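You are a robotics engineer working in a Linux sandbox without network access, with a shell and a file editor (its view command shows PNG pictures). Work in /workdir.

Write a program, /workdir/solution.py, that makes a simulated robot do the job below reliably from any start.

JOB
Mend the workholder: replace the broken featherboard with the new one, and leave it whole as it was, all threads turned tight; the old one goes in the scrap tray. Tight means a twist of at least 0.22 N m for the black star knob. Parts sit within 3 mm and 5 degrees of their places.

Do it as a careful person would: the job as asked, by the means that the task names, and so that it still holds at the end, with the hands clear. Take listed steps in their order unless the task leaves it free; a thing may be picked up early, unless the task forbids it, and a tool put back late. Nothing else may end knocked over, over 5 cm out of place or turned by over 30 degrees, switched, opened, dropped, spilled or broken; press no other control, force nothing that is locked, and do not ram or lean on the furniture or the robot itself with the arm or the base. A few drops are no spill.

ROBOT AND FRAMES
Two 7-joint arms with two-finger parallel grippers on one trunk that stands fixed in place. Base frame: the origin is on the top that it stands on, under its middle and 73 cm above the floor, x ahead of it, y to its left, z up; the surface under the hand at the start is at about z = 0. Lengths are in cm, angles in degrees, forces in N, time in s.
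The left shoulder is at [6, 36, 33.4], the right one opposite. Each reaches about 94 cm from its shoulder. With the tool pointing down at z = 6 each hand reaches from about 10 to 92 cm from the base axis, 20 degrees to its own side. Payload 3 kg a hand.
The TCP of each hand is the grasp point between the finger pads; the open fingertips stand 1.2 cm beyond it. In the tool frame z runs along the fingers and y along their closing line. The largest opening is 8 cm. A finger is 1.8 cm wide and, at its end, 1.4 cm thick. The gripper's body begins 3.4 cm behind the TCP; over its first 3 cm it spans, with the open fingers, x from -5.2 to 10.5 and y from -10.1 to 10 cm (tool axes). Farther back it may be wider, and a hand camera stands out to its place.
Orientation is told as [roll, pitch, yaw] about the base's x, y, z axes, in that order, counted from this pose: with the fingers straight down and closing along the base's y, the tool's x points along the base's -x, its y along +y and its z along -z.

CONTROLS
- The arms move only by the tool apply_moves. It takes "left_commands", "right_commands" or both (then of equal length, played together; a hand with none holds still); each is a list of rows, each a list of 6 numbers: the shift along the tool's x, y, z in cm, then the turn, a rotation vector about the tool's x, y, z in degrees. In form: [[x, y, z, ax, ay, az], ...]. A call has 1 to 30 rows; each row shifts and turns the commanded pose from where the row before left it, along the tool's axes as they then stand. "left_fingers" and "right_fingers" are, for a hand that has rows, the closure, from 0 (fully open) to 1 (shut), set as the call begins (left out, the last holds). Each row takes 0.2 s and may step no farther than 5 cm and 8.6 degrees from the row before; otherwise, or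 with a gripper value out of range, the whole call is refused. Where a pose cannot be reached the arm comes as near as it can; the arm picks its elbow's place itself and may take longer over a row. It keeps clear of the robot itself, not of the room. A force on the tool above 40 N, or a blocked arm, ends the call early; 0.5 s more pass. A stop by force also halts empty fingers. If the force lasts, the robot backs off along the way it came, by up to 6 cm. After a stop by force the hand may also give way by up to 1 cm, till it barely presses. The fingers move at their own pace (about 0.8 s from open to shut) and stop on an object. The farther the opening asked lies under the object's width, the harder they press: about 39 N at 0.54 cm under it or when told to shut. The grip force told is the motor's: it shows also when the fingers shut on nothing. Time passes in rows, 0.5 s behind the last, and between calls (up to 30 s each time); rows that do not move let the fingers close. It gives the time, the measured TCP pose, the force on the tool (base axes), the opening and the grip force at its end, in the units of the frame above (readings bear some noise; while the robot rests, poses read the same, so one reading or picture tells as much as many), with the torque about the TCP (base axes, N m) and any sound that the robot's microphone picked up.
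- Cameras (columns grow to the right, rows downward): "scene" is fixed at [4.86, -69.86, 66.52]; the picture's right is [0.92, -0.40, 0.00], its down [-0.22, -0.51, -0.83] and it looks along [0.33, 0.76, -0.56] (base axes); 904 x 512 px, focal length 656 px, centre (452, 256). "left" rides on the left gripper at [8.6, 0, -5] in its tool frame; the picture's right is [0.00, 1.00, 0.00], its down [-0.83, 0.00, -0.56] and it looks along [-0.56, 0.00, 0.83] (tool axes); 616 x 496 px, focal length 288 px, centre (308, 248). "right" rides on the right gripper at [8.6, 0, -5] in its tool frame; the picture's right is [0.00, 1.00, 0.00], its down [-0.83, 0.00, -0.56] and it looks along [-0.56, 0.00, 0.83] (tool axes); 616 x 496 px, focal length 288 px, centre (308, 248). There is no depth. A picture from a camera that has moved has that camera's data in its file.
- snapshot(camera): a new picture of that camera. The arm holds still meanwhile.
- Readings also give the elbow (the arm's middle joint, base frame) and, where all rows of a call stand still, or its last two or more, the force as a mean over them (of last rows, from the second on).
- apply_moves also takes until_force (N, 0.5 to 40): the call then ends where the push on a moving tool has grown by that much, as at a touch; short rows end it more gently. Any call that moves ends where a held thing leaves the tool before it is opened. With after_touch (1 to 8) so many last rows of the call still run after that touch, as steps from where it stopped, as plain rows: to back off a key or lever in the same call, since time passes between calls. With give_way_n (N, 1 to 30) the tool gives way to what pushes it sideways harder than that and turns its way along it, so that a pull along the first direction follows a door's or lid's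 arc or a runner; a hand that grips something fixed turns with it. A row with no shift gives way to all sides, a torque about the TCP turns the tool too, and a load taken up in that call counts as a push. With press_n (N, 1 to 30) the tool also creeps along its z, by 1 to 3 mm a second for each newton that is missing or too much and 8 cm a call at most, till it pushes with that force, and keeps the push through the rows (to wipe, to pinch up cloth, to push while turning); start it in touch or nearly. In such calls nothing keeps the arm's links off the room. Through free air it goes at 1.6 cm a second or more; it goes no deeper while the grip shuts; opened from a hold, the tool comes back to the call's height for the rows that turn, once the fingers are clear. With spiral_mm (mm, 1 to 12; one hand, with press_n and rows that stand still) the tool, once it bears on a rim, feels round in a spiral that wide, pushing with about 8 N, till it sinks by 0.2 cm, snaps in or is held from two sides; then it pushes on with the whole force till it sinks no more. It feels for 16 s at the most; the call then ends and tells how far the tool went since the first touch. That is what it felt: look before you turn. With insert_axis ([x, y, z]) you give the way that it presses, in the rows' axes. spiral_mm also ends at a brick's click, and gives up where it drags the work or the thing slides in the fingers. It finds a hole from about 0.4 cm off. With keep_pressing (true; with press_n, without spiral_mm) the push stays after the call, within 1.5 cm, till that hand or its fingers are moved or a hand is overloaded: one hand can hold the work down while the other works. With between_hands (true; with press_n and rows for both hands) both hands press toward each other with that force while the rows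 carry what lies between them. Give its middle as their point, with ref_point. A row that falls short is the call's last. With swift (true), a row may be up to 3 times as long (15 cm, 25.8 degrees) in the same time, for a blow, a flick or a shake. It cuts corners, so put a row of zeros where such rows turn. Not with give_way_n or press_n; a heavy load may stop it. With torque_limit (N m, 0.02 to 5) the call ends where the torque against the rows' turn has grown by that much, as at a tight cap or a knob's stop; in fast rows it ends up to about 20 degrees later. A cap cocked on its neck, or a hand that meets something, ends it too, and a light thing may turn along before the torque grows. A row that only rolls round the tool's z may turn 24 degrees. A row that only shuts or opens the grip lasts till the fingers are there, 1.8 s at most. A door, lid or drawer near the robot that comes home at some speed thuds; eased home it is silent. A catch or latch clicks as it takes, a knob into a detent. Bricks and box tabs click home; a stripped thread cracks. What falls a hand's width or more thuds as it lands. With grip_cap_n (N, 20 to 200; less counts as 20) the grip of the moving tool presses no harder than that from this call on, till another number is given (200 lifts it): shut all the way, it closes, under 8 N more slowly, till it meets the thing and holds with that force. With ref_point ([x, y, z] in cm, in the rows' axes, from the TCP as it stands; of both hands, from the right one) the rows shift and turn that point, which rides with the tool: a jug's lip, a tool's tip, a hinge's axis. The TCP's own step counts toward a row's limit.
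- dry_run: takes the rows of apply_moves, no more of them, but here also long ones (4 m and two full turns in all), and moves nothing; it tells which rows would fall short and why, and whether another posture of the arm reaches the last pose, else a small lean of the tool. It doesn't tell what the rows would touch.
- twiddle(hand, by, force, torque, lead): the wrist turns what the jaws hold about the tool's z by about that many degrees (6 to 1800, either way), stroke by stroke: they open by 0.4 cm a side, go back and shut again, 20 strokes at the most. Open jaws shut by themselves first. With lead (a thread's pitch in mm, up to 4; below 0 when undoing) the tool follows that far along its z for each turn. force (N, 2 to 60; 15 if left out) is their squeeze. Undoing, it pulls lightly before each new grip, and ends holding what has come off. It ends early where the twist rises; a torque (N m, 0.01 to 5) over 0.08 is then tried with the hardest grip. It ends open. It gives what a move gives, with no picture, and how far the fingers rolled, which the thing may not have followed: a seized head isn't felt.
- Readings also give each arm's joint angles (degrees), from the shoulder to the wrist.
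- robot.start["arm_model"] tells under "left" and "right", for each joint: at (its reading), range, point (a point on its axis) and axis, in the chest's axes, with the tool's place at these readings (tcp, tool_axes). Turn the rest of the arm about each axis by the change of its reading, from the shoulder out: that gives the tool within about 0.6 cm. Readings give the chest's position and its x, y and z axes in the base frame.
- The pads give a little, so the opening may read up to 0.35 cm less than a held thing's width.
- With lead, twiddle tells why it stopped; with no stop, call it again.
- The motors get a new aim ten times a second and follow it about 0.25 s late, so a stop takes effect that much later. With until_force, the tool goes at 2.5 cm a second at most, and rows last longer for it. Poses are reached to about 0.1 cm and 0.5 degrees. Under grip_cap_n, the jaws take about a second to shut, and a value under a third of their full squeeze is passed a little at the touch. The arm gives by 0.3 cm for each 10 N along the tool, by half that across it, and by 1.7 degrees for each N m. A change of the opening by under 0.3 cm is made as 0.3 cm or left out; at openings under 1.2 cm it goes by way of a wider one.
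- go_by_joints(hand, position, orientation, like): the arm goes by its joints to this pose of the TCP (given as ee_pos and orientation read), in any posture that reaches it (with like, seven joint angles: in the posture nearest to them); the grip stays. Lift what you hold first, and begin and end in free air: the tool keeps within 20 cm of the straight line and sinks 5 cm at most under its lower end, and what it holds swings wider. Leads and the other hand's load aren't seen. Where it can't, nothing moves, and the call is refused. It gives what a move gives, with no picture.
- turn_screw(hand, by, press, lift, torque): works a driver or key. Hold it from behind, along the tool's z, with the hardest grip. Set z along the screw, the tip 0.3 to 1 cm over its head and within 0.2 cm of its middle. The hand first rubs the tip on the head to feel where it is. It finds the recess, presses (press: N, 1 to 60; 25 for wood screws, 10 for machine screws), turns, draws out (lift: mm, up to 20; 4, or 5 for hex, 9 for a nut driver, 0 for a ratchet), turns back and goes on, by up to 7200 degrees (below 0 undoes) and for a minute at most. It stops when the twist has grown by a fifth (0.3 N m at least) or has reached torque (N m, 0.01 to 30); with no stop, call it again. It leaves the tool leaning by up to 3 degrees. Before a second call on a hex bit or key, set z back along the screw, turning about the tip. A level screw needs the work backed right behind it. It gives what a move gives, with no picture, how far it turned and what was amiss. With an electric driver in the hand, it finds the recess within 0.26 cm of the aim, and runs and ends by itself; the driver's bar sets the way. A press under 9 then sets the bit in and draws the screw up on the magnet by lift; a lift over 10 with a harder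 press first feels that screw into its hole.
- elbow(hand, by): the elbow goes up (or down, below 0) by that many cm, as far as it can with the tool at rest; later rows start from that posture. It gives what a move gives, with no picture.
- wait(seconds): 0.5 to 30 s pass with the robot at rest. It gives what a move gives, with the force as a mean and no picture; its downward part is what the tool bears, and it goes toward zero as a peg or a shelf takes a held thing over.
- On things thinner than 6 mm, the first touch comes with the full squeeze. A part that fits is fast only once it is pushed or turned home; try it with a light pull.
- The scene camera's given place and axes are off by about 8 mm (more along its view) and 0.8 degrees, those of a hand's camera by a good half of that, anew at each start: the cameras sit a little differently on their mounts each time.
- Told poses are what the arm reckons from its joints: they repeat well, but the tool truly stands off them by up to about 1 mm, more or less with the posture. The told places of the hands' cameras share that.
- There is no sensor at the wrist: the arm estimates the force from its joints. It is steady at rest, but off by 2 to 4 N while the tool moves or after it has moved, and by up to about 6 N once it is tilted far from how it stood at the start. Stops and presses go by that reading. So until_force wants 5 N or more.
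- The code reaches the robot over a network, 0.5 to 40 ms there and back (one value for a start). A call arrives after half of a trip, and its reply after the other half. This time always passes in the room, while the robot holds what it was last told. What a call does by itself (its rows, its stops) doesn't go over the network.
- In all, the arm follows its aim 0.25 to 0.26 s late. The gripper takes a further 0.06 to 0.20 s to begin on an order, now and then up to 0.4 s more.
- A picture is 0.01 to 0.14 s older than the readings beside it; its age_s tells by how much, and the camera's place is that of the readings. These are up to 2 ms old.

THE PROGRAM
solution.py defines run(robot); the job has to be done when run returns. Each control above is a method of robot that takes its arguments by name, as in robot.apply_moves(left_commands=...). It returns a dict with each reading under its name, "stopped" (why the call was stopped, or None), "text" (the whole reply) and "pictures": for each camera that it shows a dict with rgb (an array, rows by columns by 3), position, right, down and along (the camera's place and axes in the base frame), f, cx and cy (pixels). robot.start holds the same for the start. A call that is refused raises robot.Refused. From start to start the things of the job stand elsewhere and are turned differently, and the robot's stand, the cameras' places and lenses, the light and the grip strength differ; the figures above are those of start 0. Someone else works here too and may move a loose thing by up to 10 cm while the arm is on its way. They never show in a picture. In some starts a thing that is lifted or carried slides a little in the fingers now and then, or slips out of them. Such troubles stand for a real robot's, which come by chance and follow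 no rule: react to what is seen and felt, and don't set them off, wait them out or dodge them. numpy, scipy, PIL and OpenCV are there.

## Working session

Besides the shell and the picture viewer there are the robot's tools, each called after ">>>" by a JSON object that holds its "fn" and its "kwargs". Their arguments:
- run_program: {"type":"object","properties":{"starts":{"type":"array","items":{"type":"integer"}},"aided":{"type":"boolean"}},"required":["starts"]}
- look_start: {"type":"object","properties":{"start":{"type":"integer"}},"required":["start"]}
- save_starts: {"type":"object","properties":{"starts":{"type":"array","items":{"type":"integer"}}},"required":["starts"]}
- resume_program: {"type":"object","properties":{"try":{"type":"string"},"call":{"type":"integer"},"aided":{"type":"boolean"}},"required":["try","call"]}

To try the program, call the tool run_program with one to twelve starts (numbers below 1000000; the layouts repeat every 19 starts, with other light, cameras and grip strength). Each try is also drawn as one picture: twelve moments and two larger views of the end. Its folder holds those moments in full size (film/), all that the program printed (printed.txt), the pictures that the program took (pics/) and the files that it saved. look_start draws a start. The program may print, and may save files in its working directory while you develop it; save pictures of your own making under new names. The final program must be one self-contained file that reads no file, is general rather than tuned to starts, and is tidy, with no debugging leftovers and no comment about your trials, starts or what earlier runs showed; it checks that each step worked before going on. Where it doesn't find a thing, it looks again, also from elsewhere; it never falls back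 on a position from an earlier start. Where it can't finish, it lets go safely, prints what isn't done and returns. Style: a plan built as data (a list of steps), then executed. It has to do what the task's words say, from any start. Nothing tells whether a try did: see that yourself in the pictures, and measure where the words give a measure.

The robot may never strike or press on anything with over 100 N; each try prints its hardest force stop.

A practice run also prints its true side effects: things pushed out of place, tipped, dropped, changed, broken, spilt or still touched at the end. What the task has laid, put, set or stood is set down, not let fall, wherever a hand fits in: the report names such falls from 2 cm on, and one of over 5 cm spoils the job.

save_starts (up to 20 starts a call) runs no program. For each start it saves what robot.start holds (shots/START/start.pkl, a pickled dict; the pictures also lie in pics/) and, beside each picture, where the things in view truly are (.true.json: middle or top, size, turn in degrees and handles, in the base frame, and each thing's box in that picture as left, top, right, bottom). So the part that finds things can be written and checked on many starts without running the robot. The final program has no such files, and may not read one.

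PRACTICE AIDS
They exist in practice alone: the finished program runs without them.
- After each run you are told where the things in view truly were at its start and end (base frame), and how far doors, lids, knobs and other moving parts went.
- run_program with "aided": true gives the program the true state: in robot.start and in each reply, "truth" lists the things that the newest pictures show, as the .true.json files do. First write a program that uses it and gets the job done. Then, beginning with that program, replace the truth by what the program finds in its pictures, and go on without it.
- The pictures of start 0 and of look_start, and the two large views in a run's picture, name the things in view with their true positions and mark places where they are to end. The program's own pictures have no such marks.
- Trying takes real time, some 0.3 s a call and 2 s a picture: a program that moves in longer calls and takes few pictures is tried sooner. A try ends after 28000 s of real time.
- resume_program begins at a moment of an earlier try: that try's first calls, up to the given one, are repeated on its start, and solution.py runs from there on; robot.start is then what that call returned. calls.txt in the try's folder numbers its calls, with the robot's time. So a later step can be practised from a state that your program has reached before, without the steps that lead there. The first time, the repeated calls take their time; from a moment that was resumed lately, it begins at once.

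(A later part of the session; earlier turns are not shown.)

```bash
        self.sight(arm, tray, pose(*tray.frame[:2, 3], 20, heading(tray.frame[:, 0])) @ DOWN)
        self.set_down(arm, "tray", self.scene.places(part, "tray"))
        if not self.sight(arm, part, arm.aim):
            raise Trouble(f"the {part.name} is not in the tray")

    def fit(self, part):
        arm = self.carry(part, "studs")
        self.slide_on(arm)
        self.let_go(arm)
        part.frame, part.seated = self.scene.seat(part), True
        if not self.sight(arm, part, arm.aim):
            raise Trouble(f"the {part.name} is not in its place")

    def screw_on(self, knob):
        arm = self.carry(knob, "studs")
        self.slide_on(arm)
        self.start_thread(arm, knob)
        self.screw_down(arm, knob)
        self.twist_tight(arm, knob)
        knob.frame = self.scene.seat(knob)
        if not self.sight(arm, knob, arm.aim):
            raise Trouble(f"the {knob.name} is not in its place")

    def withdraw(self):
        for arm in self.arms:
            self.rest(arm)

    def recover(self):
        """Brings the hands up into free air, and notes what they have lost."""
        for arm in self.arms:
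            if arm.part and arm.opening < arm.part.width - 1.0:
                arm.part.frame = pose(*(arm.tool @ arm.grasp)[:2, 3], 0, heading((arm.tool @ arm.grasp)[:, 0]))
                arm.part = None
            if not arm.part:
                arm.fingers(7.5)
            arm.glide(hovering(arm.aim) if arm.aim[2, 3] < HOVER else arm.aim, 1.0)
            arm.settle()

    def attempt(self, action, *names):
        """Does a step, trying again after trouble; gives the last trouble if it never worked."""
        for _ in range(ATTEMPTS):
            try:
                getattr(self, action)(*(self.scene.parts[name] for name in names))
                return None
            except Trouble as error:
                trouble = error
                self.recover()
        return trouble


PLAN = [
    ("survey",),
    ("measure_workholder",),
    ("put_aside", "rear knob"),
    ("put_aside", "front knob"),
    ("put_aside", "rear washer"),
    ("put_aside", "front washer"),
    ("put_aside", "orange featherboard"),
    ("put_aside", "spacer"),
    ("scrap", "broken featherboard"),
    ("fit", "new featherboard"),
    ("fit", "spacer"),
    ("fit", "orange featherboard"),
    ("fit", "front washer"),
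    ("fit", "rear washer"),
    ("screw_on", "front knob"),
    ("screw_on", "rear knob"),
    ("withdraw",),
]


def run(robot):
    job = Job(robot)
    for number, step in enumerate(PLAN):
        trouble = job.attempt(*step)
        if trouble:
            print(f"Stopped: {trouble}. Not done:", "; ".join(" ".join(rest) for rest in PLAN[number:]))
            return
    print("The workholder is mended.")
E
cat > dev/harness.py <<'E'


# ======== development harness (never in the final file)
import pickle as _pk, time as _tm, traceback as _tb
_log = open("log.txt", "w")
_n = [0, 0]
def _say(*a): print(*a, file=_log, flush=True)
def _r(x, d=2): return np.round(np.asarray(x, float), d).tolist()
def _fr(F): return None if F is None else (_r(F[:3, 3]), round(heading(F[:, 0]), 1), round(lean(F), 1))
class _Proxy:
    def __init__(s, robot): s._r = robot; s.start = robot.start; s.Refused = robot.Refused; s.last = robot.start; s.truth = {}
    def __getattr__(s, name):
        def f(**kw):
            r = getattr(s._r, name)(**kw); _n[0] += 1
            if name == "snapshot":
                h = kw["camera"]; p = dict(r["pictures"][h]); p["rgb"] = cv2.imencode(".png", p["rgb"])[1]
                d = {k: v for k, v in s.last.items() if k not in ("pictures", "arm_model")}; d["truth"] = r.get("truth", [])
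                j = _JOB[0]; arm = next((a for a in j.arms if a.side == h), None)
                _pk.dump({"pic": p, "read": d, "hand": h, "mount": arm and arm.mount, "lens": arm and arm.lens, "held": arm and arm.part and (arm.part.name, arm.grasp),
                          "frames": {t.name: (t.frame, getattr(t, "seated", None)) for t in [j.scene.plate, j.scene.tray, j.scene.leaflet, *j.scene.parts.values()]}}, open("s%03d.pkl" % _n[1], "wb"))
                _say(f"    #{_n[0]} snap s{_n[1]:03d}"); _n[1] += 1
                for o in r.get("truth", []):
                    if "centre" in o:
                        key = (o["name"], *o["centre"], o["yaw"], o["tilt"])
                        if key not in s.truth: s.truth[key] = 1; _say("      T", *key)
                return r
            h = kw.get("hand") or ("left" if "left_commands" in kw else "right")
            if h + "_ee_pos" in r:
                s.last = r
                o = {k.replace(h + "_", ""): (len(v) if "commands" in k else _r(v)) for k, v in kw.items() if k not in ("hand", "insert_axis")}
                _say(f"    #{_n[0]} {name[:7]} {h[0]} {o} t{r['clock']}", r[h + "_ee_pos"], r[h + "_orientation"], "F", r[h + "_wrist_force"], "Mz", r[h + "_moment"][2], "w", r[h + "_grip_width"], "q", _r(r[h + "_joint angles"], 0), ("STOP " + r["stopped"][:200]) if r["stopped"] else "")
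                x = [l for l in r["text"].split("\n") if not l.startswith(("left_", "right_", "chest", "clock", "left joints", "right joints", "truth")) and l != r["stopped"] and l.strip() and l not in s.truth]
                for l in x:
                    if l.startswith("stops so"): s.truth[l] = 1
                if x: _say("      X", [l[:200] for l in x[:5]])
            return r
        return f
_JOB = [None]
def _trace(cls, name, show=lambda s, a, r: ""):
    orig = getattr(cls, name)
    def f(s, *a, **k):
        lab = name + " " + " ".join(x.name if isinstance(x, Thing) else x.side if isinstance(x, Arm) else x if isinstance(x, str) else "" for x in a)
        t = _tm.process_time()
        if name == "attempt": _JOB[0] = s; _say("==", lab, "call", _n[0])
        try: r = orig(s, *a, **k)
        except Trouble as e:
            if not getattr(e, "told", 0): e.told = 1; _say("!! TROUBLE in", lab, ":", e)
            raise
        if name != "attempt": _say("  >", lab, show(s, a, r), "cpu %.1f" % (_tm.process_time() - t))
        return r
    setattr(cls, name, f)
_search = search
def search(views, kind, *a, **k):
    r = _search(views, kind, *a, **k); _say("      search", _fr(r[0]), round(r[1], 2)); return r
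_trace(Job, "attempt")
_trace(Job, "survey", lambda s, a, r: [(t.name, _fr(t.frame)) for t in (s.scene.plate, s.scene.leaflet, s.scene.tray, s.scene.parts["new featherboard"])])
_trace(Job, "calibrate", lambda s, a, r: (_fr(a[1].frame), _r(step_between(np.eye(4), a[0].mount))))
_trace(Job, "sight", lambda s, a, r: (r, _fr(a[1].frame)))
_trace(Job, "hunt", lambda s, a, r: _fr(a[0].frame))
_trace(Job, "look_in_hand", lambda s, a, r: (_r(a[0].grasp[:3, 3]), _r(step_between(DOWN, a[0].grasp)[3:], 1), round(lean(DOWN @ a[0].grasp), 1)))
_trace(Scene, "route", lambda s, a, r: (r[0] and (r[0][0].side, _fr(inverse(r[0][1]) @ DOWN)), _fr(r[1])))
for _m in ("take", "set_down", "slide_on", "unscrew", "start_thread", "screw_down", "twist_tight", "put_aside", "scrap", "fit", "screw_on", "measure_workholder", "recover"):
    if hasattr(Job, _m): _trace(Job, _m)
_run = run
def run(robot):
    try: _run(_Proxy(robot))
    except Exception:
        _say(_tb.format_exc()); print(_tb.format_exc()[-600:])
    _say("END")
E
cat > dev/build.sh <<'E'
#!/bin/sh
cd /workdir
if [ "$1" = final ]; then cat dev/src/[a-z]_*.py > solution.py; else cat dev/src/[a-z]_*.py dev/harness.py > solution.py; fi
python3 -c "import ast;ast.parse(open('solution.py').read())" && wc -l solution.py
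E
chmod +x dev/build.sh; dev/build.sh
```

```text
1508 solution.py
```

```bash
cd /workdir && ls && ls dev dev/src runs && wc -l dev/src/*.py dev/harness.py && cat dev/build.sh && cat dev/src/a_geometry.py
```

```text
dev
layouts.txt
m.png
m0.png
m1.png
pics
runs
shots
solution.py
start0
dev:
base.py
build.sh
bundle.pkl
bundle.py
colstat.py
data.py
e1.py
e2.py
e3.py
e4.py
e5.py
e6.py
e7.py
harness.py
lib.py
mont.py
mount0.pkl
mount1.pkl
mount11.pkl
mount2.pkl
mount3.pkl
mount4.pkl
mount6.pkl
mount9.pkl
ortho.py
rect.py
src
t1.py
t2.py
t3.py

dev/src:
a_geometry.py
b_vision.py
c_arm.py
d_job.py

runs:
002_start0
003_start0
004_start0
005_start0
006_start0
007_start0
007_start1
007_start11
007_start13
007_start2
007_start3
007_start4
007_start5
007_start6
007_start7
007_start8
007_start9
008_start0
009_start0
009_start14
009_start17
009_start6
  268 dev/src/a_geometry.py
  266 dev/src/b_vision.py
  176 dev/src/c_arm.py
  729 dev/src/d_job.py
   69 dev/harness.py
 1508 total
#!/bin/sh
cd /workdir
if [ "$1" = final ]; then cat dev/src/[a-z]_*.py > solution.py; else cat dev/src/[a-z]_*.py dev/harness.py > solution.py; fi
python3 -c "import ast;ast.parse(open('solution.py').read())" && wc -l solution.py
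"""Mend the workholder: swap the broken featherboard for the new one.

Lengths are in cm, angles in degrees and forces in N. A pose is a 4 x 4 matrix.
A part's own frame lies on its underside, midway between its holes, with x toward
the feathers. The workholder's frame lies on the table, midway between the studs.
"""
import itertools
from dataclasses import dataclass, field

import cv2
import numpy as np
from scipy.spatial.transform import Rotation


# ---------------------------------------------------------------- geometry

def pose(x=0.0, y=0.0, z=0.0, yaw=0.0, pitch=0.0, roll=0.0):
    result = np.eye(4)
    result[:3, :3] = Rotation.from_euler("xyz", (roll, pitch, yaw), degrees=True).as_matrix()
    result[:3, 3] = x, y, z
    return result


def twists(steps):
    """Poses from rows of a shift and a rotation vector."""
    steps = np.asarray(steps, float)
    result = np.tile(np.eye(4), steps.shape[:-1] + (1, 1))
    result[..., :3, :3] = Rotation.from_rotvec(steps[..., 3:], degrees=True).as_matrix()
    result[..., :3, 3] = steps[..., :3]
    return result


def step_between(start, end):
    """The shift and the rotation vector that lead from start to end, in start's axes."""
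    step = inverse(start) @ end
    return np.r_[step[:3, 3], Rotation.from_matrix(step[:3, :3]).as_rotvec(degrees=True)]


def inverse(frame):
    return np.linalg.inv(frame)


def placed(frame, points):
    return np.asarray(points) @ frame[:3, :3].T + frame[:3, 3]


def shifted(frame, x=0.0, y=0.0, z=0.0):
    return pose(x, y, z) @ frame


def unit(vectors):
    return vectors / np.linalg.norm(vectors, axis=-1, keepdims=True)


def heading(vector):
    return float(np.degrees(np.arctan2(vector[1], vector[0])))


def wrapped(angle, period=360.0):
    return (angle + period / 2) % period - period / 2


def lean(frame):
    """The angle between a frame's z and straight up."""
    return float(np.degrees(np.arccos(np.clip(frame[2, 2], -1, 1))))


def apart(first, second):
    """The level distance between two poses."""
    return float(np.linalg.norm(first[:2, 3] - second[:2, 3]))


def rectangle(x0, x1, y0, y1):
    return np.array([(x0, y0), (x1, y0), (x1, y1), (x0, y1)], float)


def circle(radius, x=0.0, y=0.0, count=24, ripple=0.0):
    """A round outline, or with a ripple a six-pointed star."""
    angle = np.arange(count) * 2 * np.pi / count
    reach = radius + ripple * np.cos(6 * angle)
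    return np.c_[x + reach * np.cos(angle), y + reach * np.sin(angle)]


def along_outline(outline, spacing):
    """Points, tangents and outward normals round an anticlockwise outline."""
    points, tangents = [], []
    for start, end in zip(outline, np.roll(outline, -1, axis=0)):
        count = int(np.ceil(np.linalg.norm(end - start) / spacing))
        points.extend(start + (end - start) * (i + 0.5) / count for i in range(count))
        tangents.extend([unit(end - start)] * count)
    tangents = np.array(tangents)
    return np.array(points), tangents, tangents[:, ::-1] * (1, -1)


def at_height(points, z):
    return np.c_[points, np.full(len(points), float(z))]


def block(outline, low, high):
    """A convex prism as rows (normal, offset); inside, normal . point + offset < 0."""
    points, _, normals = along_outline(outline, 1e9)
    sides = np.c_[at_height(normals, 0), -(normals * points).sum(1)]
    return np.vstack([sides, (0, 0, 1, -high), (0, 0, -1, low)])


def blocks_at(frame, blocks):
    back = inverse(frame)
    return [planes @ back for planes in blocks]


def clearance(points, blocks):
    """How far each set of points keeps outside the blocks; below 0 it cuts into one."""
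    gap = np.inf
    for planes in blocks:
        gap = np.minimum(gap, (points @ planes[:, :3].T + planes[:, 3]).max(-1).min(-1))
    return gap


def first_hit(rays, blocks):
    """How many times its length each ray from the origin runs before it meets a block."""
    depth = np.full(rays.shape[:-1], 1e4)
    for planes in blocks:
        rate = rays @ planes[:, :3].T + 1e-9
        reach = -planes[:, 3] / rate
        enter = np.where(rate < 0, reach, 0).max(-1)
        leave = np.where(rate > 0, reach, np.inf).min(-1)
        depth = np.where(leave > np.maximum(enter, 0), np.minimum(depth, enter), depth)
    return depth


# ---------------------------------------------------------------- shapes

class Shape:
    """What the cameras and the planner know of a rigid thing."""

    def __init__(self):
        self.edges = np.zeros((0, 4, 3))   # point, tangent, normals of the two faces
        self.skin = np.zeros((0, 2, 3))    # point, normal: where its colour shows
        self.blocks = []

    def line(self, outline, z, up=1, spacing=0.5, walled=False):
        """Adds an edge that runs round an outline on a face, or round the face."""
        points, tangents, normals = along_outline(outline, spacing)
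        cap = np.tile((0.0, 0.0, up), (len(points), 1))
        wall = at_height(normals, 0) if walled else cap
        edges = np.stack([at_height(points, z), at_height(tangents, 0), cap, wall], 1)
        self.edges = np.concatenate([self.edges, edges])
        return self

    def paint(self, points, normals):
        skin = np.stack(np.broadcast_arrays(points, np.asarray(normals, float)), 1)
        self.skin = np.concatenate([self.skin, skin])
        return self

    def prism(self, outline, low, high, spacing=0.5, core=None, painted=None):
        """Adds a prism; core is a convex stand-in for its outline, painted its coloured line."""
        self.line(outline, high, 1, spacing, True).line(outline, low, -1, spacing, True)
        self.blocks.append(block(outline if core is None else core, low, high))
        if painted is not None:
            points, _, _ = along_outline(painted, 4 * spacing)
            self.paint(at_height(points, high), (0, 0, 1)).paint(at_height(points, low), (0, 0, -1))
        return self

    def holes(self, places, radius, low, high):
        for x in places:
            rim = circle(radius, x, count=12)
            self.line(rim, high).line(rim, low, -1)
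        return self

    def add(self, other, frame):
        """Takes in another shape, placed at frame."""
        edges, skin = other.edges @ frame[:3, :3].T, other.skin @ frame[:3, :3].T
        edges[:, 0] += frame[:3, 3]
        skin[:, 0] += frame[:3, 3]
        self.edges = np.concatenate([self.edges, edges])
        self.skin = np.concatenate([self.skin, skin])
        self.blocks += blocks_at(frame, other.blocks)
        return self

    def points(self, frame):
        return placed(frame, self.edges[:, 0])


STUDS = (-4.0, 4.0)
STUD_TOP = 8.35
PITCH = 0.125
TRAY_FLOOR = 0.4


def board_shape():
    outline = np.array([(-6.5, -2.7), (10.65, -2.7), (13.35, 2.7), (-6.5, 2.7)])
    shape = Shape().prism(outline, 0, 1.4, painted=rectangle(-5.7, 6.0, -1.7, 1.7))
    return shape.holes(STUDS, 0.45, 0, 1.4)


def spacer_shape():
    shape = Shape().prism(rectangle(-6, 6, -2, 2), 0, 2, painted=rectangle(-5.3, 5.3, -1.2, 1.2))
    return shape.holes(STUDS, 0.45, 0, 2)


def washer_shape():
    shape = Shape().prism(circle(1.4), 0, 0.8, core=circle(1.45, count=8), painted=circle(1, count=10))
    points, _, normals = along_outline(circle(1.4, count=10), 1)
    return shape.paint(at_height(points, 0.4), at_height(normals, 0)).holes([0], 0.5, 0, 0.8)


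def knob_shape():
    star = circle(1.84, count=48, ripple=0.28)
    shape = Shape().prism(star, 1.45, 2.66, core=circle(2.15, count=6), painted=circle(1.2, count=12))
    hub = circle(1.0, count=12)
    shape.line(hub, 0, -1, walled=True).blocks.append(block(hub, 0, 1.45))
    points, _, normals = along_outline(circle(1.6, count=10), 2)
    return shape.paint(at_height(points, 2.05), at_height(normals, 0))


def plate_shape():
    shape = Shape().prism(rectangle(-9, 16, -6, 6), 0, 1.8, 0.7, painted=rectangle(-8.3, 15.3, -5.7, 5.4))
    shape.line(rectangle(5.5, 11.55, -5.42, -3.6), 1.8, spacing=0.4)
    for x, y in itertools.product((-7.5, 14.53), (-4.5, 4.5)):
        shape.line(circle(0.4, x, y, 10), 1.8)
    return shape


def tray_shape():
    shape = Shape().prism(rectangle(-12, 12, -5.5, 5.5), 0, 3, 0.8)
    walls = ((-12, 12, -5.5, -5.2), (-12, 12, 5.2, 5.5), (-12, -11.7, -5.5, 5.5), (11.7, 12, -5.5, 5.5))
    shape.blocks = [block(rectangle(*wall), 0, 3) for wall in walls]
    shape.blocks.append(block(rectangle(-12, 12, -5.5, 5.5), 0, TRAY_FLOOR))
    floor, _, _ = along_outline(rectangle(-10.5, 10.5, -4, 4), 2)
    return shape.paint(at_height(floor, 2), (0, 0, 1))


def leaflet_shape():
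    """A card tent, of which only the printed face is matched."""
    face = Shape().line(rectangle(-21, 21, 0, 29.7), 0, spacing=1.5)
    face.paint(at_height(np.array(list(itertools.product((-20.4, -10, 0, 10, 20.4), (1, 6, 13, 20, 24)))), 0),
               (0, 0, 1))
    shape = Shape().add(face, pose(0, -9.65, roll=63.2))
    tent = block(np.array([(-9.65, 0), (9.65, 0), (3.75, 26.5)]), -21, 21)
    shape.blocks = blocks_at(pose(yaw=90, roll=90), [tent])
    return shape


@dataclass(frozen=True)
class Kind:
    """A sort of thing: its shape, its colour and its symmetry."""
    shape: Shape
    red: tuple            # range of log(red / green)
    blue: tuple           # range of log(blue / green)
    light: tuple          # range of log(brightness / that of the surroundings)
    period: float = 360.0  # the turn about z that leaves it as it was

    @property
    def size(self):
        """How far it reaches from its origin."""
        return float(np.linalg.norm(self.shape.edges[:, 0, :2], axis=1).max())


ANY = (-9.0, 9.0)
PLATE = Kind(plate_shape(), (-0.3, 0.08), (-0.45, -0.1), ANY)
LEAFLET = Kind(leaflet_shape(), (0.0, 0.2), (-0.25, 0.0), (-0.15, 9.0))
TRAY = Kind(tray_shape(), (0.45, 1.6), (-0.45, 0.0), ANY, 180)
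NEW_BOARD = Kind(board_shape(), (-0.05, 0.3), (-0.5, -0.05), (0.25, 9.0))
OLD_BOARD = Kind(board_shape(), (0.1, 0.33), (-0.33, -0.1), (-9.0, 0.3))
ORANGE_BOARD = Kind(board_shape(), (0.5, 1.6), (-1.6, -0.3), ANY)
SPACER = Kind(spacer_shape(), (0.38, 0.75), (-0.55, -0.15), (-9.0, 0.2), 180)
WASHER = Kind(washer_shape(), (0.15, 1.1), (-3.0, -0.6), ANY, 0)
KNOB = Kind(knob_shape(), (-0.05, 0.22), (-0.22, 0.1), (-9.0, -0.15), 60)
```

```bash
cd /workdir && cat dev/src/b_vision.py
```

```text
# ---------------------------------------------------------------- vision

DIRECTIONS = 8
SLACKS = np.array([0, 1, 2, 4, 7, 12])   # pixels by which an edge may be off
COARSE = 4                               # pixels in a cell of the depth map


class View:
    """A picture made ready for matching, with the place of its camera."""

    def __init__(self, picture, camera):
        self.camera = camera
        self.focal = picture["f"]
        self.centre = np.array([picture["cx"], picture["cy"]]) - 0.5
        rgb = picture["rgb"].astype(np.float32)
        self.height, self.width = rgb.shape[:2]
        self.image = cv2.GaussianBlur(rgb, (0, 0), 0.7)
        self.edges = self.edge_maps(np.log(rgb + 25))
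        tones = np.log(cv2.GaussianBlur(rgb, (0, 0), 1.5) + 4)
        light = tones.mean(2)
        small = cv2.resize(light * 45, None, fx=0.25, fy=0.25, interpolation=cv2.INTER_AREA)
        around = cv2.resize(cv2.medianBlur(small.astype(np.uint8), 41), light.shape[::-1]) / 45
        self.tones = (tones[..., 0] - tones[..., 1], tones[..., 2] - tones[..., 1], light - around)
        self.tints = {}
        self.veil([])

    @staticmethod
    def edge_maps(image):
        """How clearly an edge of each direction runs within each slack of each pixel."""
        y, x = np.mgrid[-6:7, -6:7].astype(np.float32)
        slopes = []
        for angle in np.arange(DIRECTIONS) * np.pi / DIRECTIONS:
            along = x * np.cos(angle) + y * np.sin(angle)
            across = y * np.cos(angle) - x * np.sin(angle)
            kernel = across * np.exp(-0.5 * (across ** 2 + (along / 2.2) ** 2))
            slope = cv2.filter2D(image, -1, (kernel / (kernel * across).sum()).astype(np.float32))
            slopes.append(np.sqrt((slope ** 2).sum(2)))
        slopes = np.array(slopes)
        strength = np.maximum(slopes - np.roll(slopes, DIRECTIONS // 2, 0), 0) ** 2
        maps = (255 * strength / (strength + 0.03 ** 2)).astype(np.uint8)
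        discs = [cv2.getStructuringElement(cv2.MORPH_ELLIPSE, (2 * r + 1, 2 * r + 1)) for r in SLACKS]
        return np.array([[cv2.blur(cv2.dilate(m, disc), (r | 1, r | 1)) for m in maps]
                         for r, disc in zip(SLACKS, discs)])

    def tint(self, kind):
        """How well each pixel has the colour of a kind, from 0 to 1."""
        if id(kind) not in self.tints:
            fit = 1.0
            for tone, (low, high), soft in zip(self.tones, (kind.red, kind.blue, kind.light), (0.1, 0.15, 0.4)):
                fit = fit * np.clip(1 - np.maximum(low - tone, tone - high) / soft, 0, 1)
            self.tints[id(kind)] = fit.astype(np.float32)
        return self.tints[id(kind)]

    def veil(self, blocks):
        """Notes how far the camera sees before one of these blocks is in the way."""
        rows, columns = np.mgrid[0:self.height:COARSE, 0:self.width:COARSE] + (COARSE - 1) / 2
        rays = np.dstack([(columns - self.centre[0]) / self.focal,
                          (rows - self.centre[1]) / self.focal, np.ones(rows.shape)])
        depth = first_hit(rays, blocks_at(inverse(self.camera), blocks))
        self.depth = cv2.erode(depth.astype(np.float32), np.ones((3, 3), np.uint8))
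        return self

    def pixels(self, x, y, z):
        """Column, row and visibility of points in the camera's axes."""
        scale = self.focal / np.maximum(z, 0.5)
        column, row = x * scale + self.centre[0], y * scale + self.centre[1]
        inside = (z > 0.5) & (column > 3) & (column < self.width - 4) & (row > 3) & (row < self.height - 4)
        column, row = np.where(inside, column, 0), np.where(inside, row, 0)
        cell = self.depth[row.astype(int) // COARSE, column.astype(int) // COARSE]
        return column, row, inside & (z < cell + 0.3 + 0.04 * z)

    def project(self, poses, features):
        """Camera coordinates of each feature's point at each pose, and whether it faces the camera."""
        frames = (inverse(self.camera) @ poses).astype(np.float32)
        turn, shift = frames[:, :3, :3], frames[:, :3, 3:]
        points = features[:, 0].astype(np.float32)
        eye = -(turn * shift).sum(1)
        facing = False
        for normals in features[:, len(features[0]) // 2:].transpose(1, 0, 2):
            facing = facing | (eye @ normals.T > (normals * points).sum(1))
        return (turn @ points.T + shift).transpose(1, 0, 2), turn, facing

    def tint_sums(self, kind, poses):
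        place, _, facing = self.project(poses, kind.shape.skin)
        column, row, seen = self.pixels(*place)
        seen &= facing
        fit = self.tint(kind)[(row + 0.5).astype(int), (column + 0.5).astype(int)]
        return np.array([(fit * seen).sum(1), seen.sum(1)])

    def edge_sums(self, edges, poses, slack):
        (x, y, z), turn, facing = self.project(poses, edges)
        column, row, seen = self.pixels(x, y, z)
        seen &= facing
        dx, dy, dz = (turn @ edges[:, 1].T.astype(np.float32)).transpose(1, 0, 2)
        angle = np.arctan2(dy * z - y * dz, dx * z - x * dz)
        direction = np.rint(angle * (DIRECTIONS / np.pi)).astype(int) % DIRECTIONS
        wanted = slack * self.focal / max(float(np.median(z[:, 0])), 3.0)
        maps = self.edges[np.abs(SLACKS - wanted).argmin()]
        fit = maps[direction, (row + 0.5).astype(int), (column + 0.5).astype(int)]
        return np.array([(fit * seen).sum(1) / 255, seen.sum(1), facing.sum(1)])

    def share_seen(self, kind, frame):
        _, seen, facing = self.edge_sums(kind.shape.edges, frame[None], 0)[:, 0]
        return seen / max(facing, 1)

    def matches(self, edges, frame, reach):
        """The edges in view, each with the miss in pixels to the edge that the picture has near it.

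        Gives their points in the camera's axes, the change of each miss with that
        point, the misses and their weights.
        """
        place, turn, facing = self.project(frame[None], edges)
        place = place[:, 0].T.astype(float)
        column, row, seen = self.pixels(*place.T)
        seen &= facing[0]
        place, pixel = place[seen], np.c_[column, row][seen]
        if not len(place):
            return place, place, np.zeros(0), np.zeros(0)
        way = edges[seen, 1] @ turn[0].T
        along = unit(way[:, :2] * place[:, 2:] - place[:, :2] * way[:, 2:] + 1e-9)
        across = along[:, ::-1] * (1, -1)
        offsets = np.arange(-reach - 1, reach + 1.1, 0.5)
        profile = 0
        for side in (-1.5, 0, 1.5):
            line = (pixel + side * along)[:, None] + offsets[:, None] * across[:, None]
            profile = profile + cv2.remap(self.image, line.astype(np.float32), None, cv2.INTER_LINEAR,
                                          borderMode=cv2.BORDER_REPLICATE) / 3
        slope = np.linalg.norm(profile[:, 2:] - profile[:, :-2], axis=2)
        before, here, after = slope[:, :-2], slope[:, 1:-1], slope[:, 2:]
        contrast = (here / (profile.mean((1, 2))[:, None] + 40)) ** 2
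        clear = contrast / (contrast + 0.05 ** 2)
        worth = clear * (here >= before) * (here >= after) * np.exp(-(offsets[2:-2] / reach) ** 2)
        pick = np.arange(len(place)), worth.argmax(1)
        bend = np.minimum(before[pick] - 2 * here[pick] + after[pick], -1e-6)
        miss = offsets[2:-2][pick[1]] + 0.25 * np.clip((before[pick] - after[pick]) / bend, -1, 1)
        lever = np.c_[across, -(across * place[:, :2]).sum(1) / place[:, 2]] * self.focal / place[:, 2:]
        return place, lever, miss, clear[pick] * (worth[pick] > 0)


def nudged(poses, steps):
    """Poses shifted along the outer axes and turned about their own origins."""
    moves = twists(steps)
    result = moves @ poses
    result[..., :3, 3] = poses[..., :3, 3] + moves[..., :3, 3]
    return result


def in_batches(function, poses):
    return np.concatenate([function(poses[i:i + 4000]) for i in range(0, len(poses), 4000)], axis=-1)


def tint_match(views, kind, poses):
    fit, seen = sum(in_batches(lambda some: view.tint_sums(kind, some), poses) for view in views)
    return fit / np.maximum(seen, 2)


def edge_match(views, kind, poses, slack=0.0, stride=1):
    """The share of a kind's edges that the views bear out; little counts of what is mostly hidden."""
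    edges = kind.shape.edges[::stride]
    sums = [in_batches(lambda some: view.edge_sums(edges, some, slack), poses) for view in views]
    fit, seen, facing = sum(sums)
    return fit / np.maximum(seen, 0.55 * facing / len(views) + 1)


def rating(views, kind, poses, slack=0.0, stride=1, coloured=True):
    tint = tint_match(views, kind, poses) if coloured else 1.0
    return edge_match(views, kind, poses, slack, stride) * np.sqrt(np.minimum(tint / 0.8, 1))


def refine(views, shape, frame, freedom, reaches=(4, 3, 2, 2), mount_freedom=None):
    """Fits a pose to the edges; with mount_freedom also the place of the camera on its hand.

    A freedom tells how far each of three shifts and three turns may be off.
    Gives the pose and the camera's correction, which the views have taken on.
    """
    limits = np.r_[freedom, np.zeros(6) if mount_freedom is None else mount_freedom] + 1e-5
    total, correction = np.zeros(12), np.eye(4)
    for reach in reaches:
        levers, misses, weights = [], [], []
        for view in views:
            place, lever, miss, weight = view.matches(shape.edges, frame, reach)
            outer = lever @ view.camera[:3, :3].T
            arm = placed(view.camera, place) - frame[:3, 3]
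            levers.append(np.c_[outer, np.radians(np.cross(arm, outer)),
                                -lever, -np.radians(np.cross(place, lever))])
            misses.append(miss)
            weights.append(weight)
        levers, misses, weights = np.vstack(levers), np.concatenate(misses), np.concatenate(weights)
        step = np.zeros(12)
        for tolerance in (reach, reach / 2, reach / 3, reach / 4):
            trust = weights / (1 + ((misses - levers @ step) / tolerance) ** 2)
            step = np.linalg.solve((levers.T * trust) @ levers + np.diag(limits ** -2),
                                   (levers.T * trust) @ misses - total / limits ** 2)
        total += step
        frame = nudged(frame, step[:6])
        if mount_freedom is not None:
            correction = correction @ twists(step[6:])
            for view in views:
                view.camera = view.camera @ twists(step[6:])
    return frame, correction


def best_distinct(poses, scores, size, cell, count):
    """The best poses, only one of each bunch."""
    order = np.argsort(-scores)[:30 * count]
    best = poses[order]
    keys = np.rint(np.c_[best[:, :3, 3], size * best[:, :3, 0], size * best[:, :3, 2]] / cell)
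    first = np.sort(np.unique(keys, axis=0, return_index=True)[1])
    return best[first[:count]]


def search(views, kind, guesses, spread, freedom, coloured=True):
    """The best pose within spread (three shifts, three turns) of any guess, and its rating."""
    spread, slack = np.array(spread, float), max(spread[:3])
    if coloured:
        tints = tint_match(views, kind, guesses)
        guesses = guesses[np.argsort(-tints)[:min(max((tints > 0.3).sum(), 1), 60000)]]
    chance = np.random.default_rng(0)
    poses = guesses
    for count, stride in ((300, 3), (100, 2), (40, 1), (6, 1)):
        scores = rating(views, kind, poses, slack, stride, coloured)
        poses = best_distinct(poses, scores, kind.size, 2.5 * slack + 0.2, count)
        if count > 6:
            steps = chance.uniform(-1, 1, (len(poses), 30, 6)) * spread
            steps[:, 0] = 0
            poses = nudged(np.repeat(poses, 30, axis=0), steps.reshape(-1, 6))
            spread, slack = spread * 0.55, slack * 0.5
    poses = np.array([refine(views, kind.shape, frame, freedom)[0] for frame in poses])
    scores = rating(views, kind, poses, coloured=coloured)
    return poses[scores.argmax()], float(scores.max())


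def lying_about(views, kind, centre, radius, rests=(np.eye(4),), step=None):
    """The best pose of a thing that rests within radius of centre, and its rating."""
    step = step or float(np.clip(radius / 20, 0.3, 0.25 + kind.size / 12))
    turn = min(np.degrees(1.6 * step / kind.size), 20.0)
    line = np.arange(-radius, radius + step / 2, step)
    spots = np.array([(x, y) for x in line for y in line if x * x + y * y <= radius * radius + 1e-6])
    spots = at_height(spots + centre[:2], 0)
    guesses = []
    for rest in rests:
        period = kind.period if abs(rest[2, 2]) > 0.99 else 360.0
        yaws = np.linspace(0, period, max(int(period / turn), 1), endpoint=False)
        near = spots[coloured_near(views, kind, spots + (0, 0, placed(rest, kind.shape.skin[:, 0])[:, 2].mean()))]
        frames = np.tile([pose(yaw=yaw) @ rest for yaw in yaws], (len(near), 1, 1, 1))
        frames[..., :3, 3] += near[:, None]
        guesses.append(frames.reshape(-1, 4, 4))
    guesses = np.concatenate(guesses)
    if not len(guesses):
        return pose(*centre[:2]), 0.0
    spread = (0.6 * step, 0.6 * step, 0, 0, 0, 0.6 * turn)
    return search(views, kind, guesses, spread, (1, 1, 0, 0, 0, 5))


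def coloured_near(views, kind, points):
    """Whether a kind's colour shows near each point, or the point is hidden in a view that nearly holds it."""
    found = np.zeros(len(points), bool)
    for view in views:
        place = placed(inverse(view.camera), points).T
        column, row, seen = view.pixels(*place)
        width = int(np.clip(kind.size * view.focal / np.median(np.abs(place[2])), 3, 151))
        near = cv2.blur(view.tint(kind), (width, width))[row.astype(int), column.astype(int)]
        found |= (column > 0) & (near > 0.12)
    return found
```

```bash
cd /workdir && cat dev/src/c_arm.py dev/harness.py
```

```text
# ---------------------------------------------------------------- the arms

DOWN = pose(pitch=180)     # the tool with its fingers straight down
WRIST_BACK = 20.7          # the wrist's centre lies this far behind the TCP
WRIST_SIDE = 8.8           # and this far toward the shoulder
MIDDLE_ROLL = -45.0        # the middle of the last joint's range


class Trouble(Exception):
    """Something did not go as planned; the step may be tried again."""


def body_points():
    """Points on the gripper's body, its camera and the wrist, in tool axes."""
    layers = [at_height(np.array(list(itertools.product(np.linspace(-5.2, 4, 7), np.linspace(-10.1, 10.1, 15)))), -4.1),
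              at_height(np.array(list(itertools.product(np.linspace(5, 10.5, 5), (-2.5, 0, 2.5)))), -3.4)]
    for z in (-7, -11):
        layers.append(at_height(along_outline(rectangle(-5.2, 4, -10.1, 10.1), 2.5)[0], z))
        layers.append(at_height(rectangle(6, 10.5, -2.5, 2.5), z))
    return np.vstack(layers + [at_height(circle(9, count=14), z) for z in (-14, -20, -26, -32)])


def finger_points(opening):
    thickness = ((1.2, 1.4), (0.4, 1.6), (-0.5, 1.9), (-1.5, 2.5), (-2.8, 2.8))
    return np.array([(x, side * (opening / 2 + share * thick), z) for z, thick in thickness
                     for x in (-0.9, 0, 0.9) for share in (0, 0.5, 1) for side in (-1, 1)])


BODY = body_points()


def camera_of(picture):
    frame = pose(*picture["position"])
    frame[:3, :3] = Rotation.from_matrix(np.c_[picture["right"], picture["down"], picture["along"]]).as_matrix()
    return frame


def line_to(start, goal, stride, turn=7.5):
    """Poses on the straight way to the goal, at most a stride and a turn apart."""
    step = step_between(start, goal)
    count = int(np.ceil(max(np.linalg.norm(step[:3]) / stride, np.linalg.norm(step[3:]) / turn, 1e-6)))
    return [start @ twists(step * (i + 1) / count) for i in range(count)]


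class Arm:
    """One arm with its hand and camera. The aim is the pose that it was last told."""

    def __init__(self, robot, side):
        self.robot, self.side, self.reply = robot, side, robot.start
        self.sense = 1 if side == "left" else -1
        self.shoulder = np.add(robot.start["chest position"], robot.start["arm_model"][side]["point"][1])
        self.aim = self.tool
        self.lens = inverse(self.tool) @ camera_of(robot.start["pictures"][side])
        self.mount = np.eye(4)
        self.calibrated = False
        self.home_bearing = self.joint_like(self.tool)[1]
        self.part = None       # what the hand holds
        self.grasp = None      # and its pose in tool axes

    def read(self, name):
        return np.array(self.reply[f"{self.side}_{name}"], float)

    @property
    def tool(self):
        roll, pitch, yaw = self.read("orientation")
        return pose(*self.read("ee_pos"), yaw, pitch, roll) @ DOWN

    @property
    def opening(self):
        return float(self.read("grip_width"))

    def joint_like(self, tool):
        """Radius, bearing and height from the shoulder, the last joint's roll, and the tool's tilt."""
        offset = tool[:2, 3] - self.shoulder[:2]
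        tilt = np.cross((0, 0, -1), tool[:3, 2])
        tilt *= np.arccos(np.clip(-tool[2, 2], -1, 1)) / max(np.linalg.norm(tilt), 1e-9)
        yaw = heading(-Rotation.from_rotvec(-tilt).apply(tool[:3, 0]))
        roll = MIDDLE_ROLL + wrapped(self.sense * (yaw - heading(offset)) - MIDDLE_ROLL)
        return np.array([np.linalg.norm(offset), heading(offset), tool[2, 3], roll, *np.degrees(tilt[:2])])

    def tool_at(self, radius, bearing, z, roll, tilt_x=0.0, tilt_y=0.0):
        tool = twists((0, 0, 0, tilt_x, tilt_y, 0)) @ pose(yaw=bearing + self.sense * roll) @ DOWN
        tool[:3, 3] = placed(pose(*self.shoulder[:2], z, bearing), (radius, 0, 0))
        return tool

    def stretch(self, tool):
        """0 where the arm reaches with ease, 1 at its inner or outer limit."""
        wrist = placed(tool, (0, 0, -WRIST_BACK)) - self.shoulder
        side = wrist - tool[:3, 2] * (wrist @ tool[:3, 2])
        distance = np.linalg.norm(wrist - WRIST_SIDE * unit(side))
        behind = (abs(heading(wrist)) - 100) / 30
        return max(0.0, (24 - distance) / 6, (distance - 66) / 4.7, behind)

    def strain(self, tool):
        """As stretch, but also for the roll of the last joint."""
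        return max(self.stretch(tool), (abs(self.joint_like(tool)[3] - MIDDLE_ROLL) - 105) / 45)

    def sweep(self, start, goal, stride):
        """Poses from start to goal on the way round the shoulder."""
        first, last = self.joint_like(start), self.joint_like(goal)
        fine = [self.tool_at(*(first + (last - first) * share)) for share in np.linspace(0, 1, 7)]
        steps = np.array([step_between(a, b) for a, b in zip(fine, fine[1:])])
        need = max(np.linalg.norm(steps[:, :3], axis=1).max() / stride, np.linalg.norm(steps[:, 3:], axis=1).max() / 8)
        count = int(np.ceil(6 * need + 1e-6))
        return [self.tool_at(*(first + (last - first) * (i + 1) / count)) for i in range(count)]

    def call(self, control, **arguments):
        """Uses a control of this arm; gives why it stopped, or an empty string."""
        self.reply = getattr(self.robot, control)(hand=self.side, **arguments)
        self.aim = self.tool
        return self.reply["stopped"] or ""

    def follow(self, path, **options):
        """Moves through the poses; gives why it stopped, or an empty string."""
        for first in range(0, len(path), 30):
            poses = [self.aim] + list(path[first:first + 30])
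            rows = [np.round(step_between(a, b), 5).tolist() for a, b in zip(poses, poses[1:])]
            self.reply = self.robot.apply_moves(**{f"{self.side}_commands": rows}, **options)
            stopped = self.reply["stopped"] or ""
            if "on the row's line" in stopped:
                way = unit(poses[-1][:3, 3] - poses[0][:3, 3] + 1e-9)
                self.aim = shifted(poses[0], *way * ((self.tool - poses[0])[:3, 3] @ way))
            elif stopped or "press_n" in options:
                self.aim = self.tool
            else:
                self.aim = poses[-1]
            if stopped:
                return stopped
        return ""

    def glide(self, goal, stride=2.0, **options):
        return self.follow(line_to(self.aim, goal, stride), **options)

    def fingers(self, opening):
        self.follow([self.aim], **{f"{self.side}_fingers": float(np.clip(1 - opening / 8, 0, 1))})

    def settle(self):
        """In free air, lets the reading correct the aim; tells whether the hand got there."""
        miss = step_between(self.aim, self.tool)
        self.aim = self.aim @ twists(0.4 * miss)
        return np.linalg.norm(miss[:3]) < 1.0 and np.linalg.norm(miss[3:]) < 4

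    def raise_elbow(self):
        """Brings the elbow back up where it has swung aside."""
        outward = unit(self.tool[:2, 3] - self.shoulder[:2])
        offset = self.read("elbow")[:2] - self.shoulder[:2]
        if abs(outward[0] * offset[1] - outward[1] * offset[0]) > 10 and self.stretch(self.aim) < 0.3:
            self.call("elbow", by=20)

    def look(self, blocks=(), with_part=True):
        """A view from the hand's camera, in which the fingers and the blocks hide what lies behind."""
        picture = self.robot.snapshot(camera=self.side)["pictures"][self.side]
        told = camera_of(picture)
        view = View(picture, told @ self.mount)
        view.tool = told @ inverse(self.lens)
        view.own = self.in_the_way(view.tool, with_part)
        return view.veil(view.own + list(blocks))

    def share_in_sight(self, tool, points, blocks):
        """The share of the points that the camera would see from this pose."""
        camera = tool @ self.lens
        rays = placed(inverse(camera), points)
        picture = self.robot.start["pictures"][self.side]
        framed = (np.abs(rays[:, :2]) * picture["f"] < 0.93 * rays[:, 2:] * (picture["cx"], picture["cy"])).all(1)
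        blocks = blocks_at(inverse(camera), blocks + self.in_the_way(tool))
        return float((framed & (first_hit(rays, blocks) > 0.95)).mean())

    def in_the_way(self, tool, with_part=True):
        """The blocks of the fingers and of what they hold, as far as they hide things from the camera."""
        blocks = [block(rectangle(-1.3, 1.3, *sorted((side * self.opening / 2, side * 14))), -4, 1.4)
                  for side in (-1, 1)]
        if self.part and with_part:
            blocks += blocks_at(self.grasp, self.part.kind.shape.blocks)
        return blocks_at(tool, blocks)


# ======== development harness (never in the final file)
import pickle as _pk, time as _tm, traceback as _tb
_log = open("log.txt", "w")
_n = [0, 0]
def _say(*a): print(*a, file=_log, flush=True)
def _r(x, d=2): return np.round(np.asarray(x, float), d).tolist()
def _fr(F): return None if F is None else (_r(F[:3, 3]), round(heading(F[:, 0]), 1), round(lean(F), 1))
class _Proxy:
    def __init__(s, robot): s._r = robot; s.start = robot.start; s.Refused = robot.Refused; s.last = robot.start; s.truth = {}
    def __getattr__(s, name):
        def f(**kw):
            r = getattr(s._r, name)(**kw); _n[0] += 1
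            if name == "snapshot":
                h = kw["camera"]; p = dict(r["pictures"][h]); p["rgb"] = cv2.imencode(".png", p["rgb"])[1]
                d = {k: v for k, v in s.last.items() if k not in ("pictures", "arm_model")}; d["truth"] = r.get("truth", [])
                j = _JOB[0]; arm = next((a for a in j.arms if a.side == h), None)
                _pk.dump({"pic": p, "read": d, "hand": h, "mount": arm and arm.mount, "lens": arm and arm.lens, "held": arm and arm.part and (arm.part.name, arm.grasp),
                          "frames": {t.name: (t.frame, getattr(t, "seated", None)) for t in [j.scene.plate, j.scene.tray, j.scene.leaflet, *j.scene.parts.values()]}}, open("s%03d.pkl" % _n[1], "wb"))
                _say(f"    #{_n[0]} snap s{_n[1]:03d}"); _n[1] += 1
                for o in r.get("truth", []):
                    if "centre" in o:
                        key = (o["name"], *o["centre"], o["yaw"], o["tilt"])
                        if key not in s.truth: s.truth[key] = 1; _say("      T", *key)
                return r
            h = kw.get("hand") or ("left" if "left_commands" in kw else "right")
            if h + "_ee_pos" in r:
                s.last = r
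                o = {k.replace(h + "_", ""): (len(v) if "commands" in k else _r(v)) for k, v in kw.items() if k not in ("hand", "insert_axis")}
                _say(f"    #{_n[0]} {name[:7]} {h[0]} {o} t{r['clock']}", r[h + "_ee_pos"], r[h + "_orientation"], "F", r[h + "_wrist_force"], "Mz", r[h + "_moment"][2], "w", r[h + "_grip_width"], "q", _r(r[h + "_joint angles"], 0), ("STOP " + r["stopped"][:200]) if r["stopped"] else "")
                x = [l for l in r["text"].split("\n") if not l.startswith(("left_", "right_", "chest", "clock", "left joints", "right joints", "truth")) and l != r["stopped"] and l.strip() and l not in s.truth]
                for l in x:
                    if l.startswith("stops so"): s.truth[l] = 1
                if x: _say("      X", [l[:200] for l in x[:5]])
            return r
        return f
_JOB = [None]
def _trace(cls, name, show=lambda s, a, r: ""):
    orig = getattr(cls, name)
    def f(s, *a, **k):
        lab = name + " " + " ".join(x.name if isinstance(x, Thing) else x.side if isinstance(x, Arm) else x if isinstance(x, str) else "" for x in a)
        t = _tm.process_time()
        if name == "attempt": _JOB[0] = s; _say("==", lab, "call", _n[0])
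        try: r = orig(s, *a, **k)
        except Trouble as e:
            if not getattr(e, "told", 0): e.told = 1; _say("!! TROUBLE in", lab, ":", e)
            raise
        if name != "attempt": _say("  >", lab, show(s, a, r), "cpu %.1f" % (_tm.process_time() - t))
        return r
    setattr(cls, name, f)
_search = search
def search(views, kind, *a, **k):
    r = _search(views, kind, *a, **k); _say("      search", _fr(r[0]), round(r[1], 2)); return r
_trace(Job, "attempt")
_trace(Job, "survey", lambda s, a, r: [(t.name, _fr(t.frame)) for t in (s.scene.plate, s.scene.leaflet, s.scene.tray, s.scene.parts["new featherboard"])])
_trace(Job, "calibrate", lambda s, a, r: (_fr(a[1].frame), _r(step_between(np.eye(4), a[0].mount))))
_trace(Job, "sight", lambda s, a, r: (r, _fr(a[1].frame)))
_trace(Job, "hunt", lambda s, a, r: _fr(a[0].frame))
_trace(Job, "look_in_hand", lambda s, a, r: (_r(a[0].grasp[:3, 3]), _r(step_between(DOWN, a[0].grasp)[3:], 1), round(lean(DOWN @ a[0].grasp), 1)))
_trace(Scene, "route", lambda s, a, r: (r[0] and (r[0][0].side, _fr(inverse(r[0][1]) @ DOWN)), _fr(r[1])))
for _m in ("take", "set_down", "slide_on", "unscrew", "start_thread", "screw_down", "twist_tight", "put_aside", "scrap", "fit", "screw_on", "measure_workholder", "recover"):
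    if hasattr(Job, _m): _trace(Job, _m)
_run = run
def run(robot):
    try: _run(_Proxy(robot))
    except Exception:
        _say(_tb.format_exc()); print(_tb.format_exc()[-600:])
    _say("END")
```

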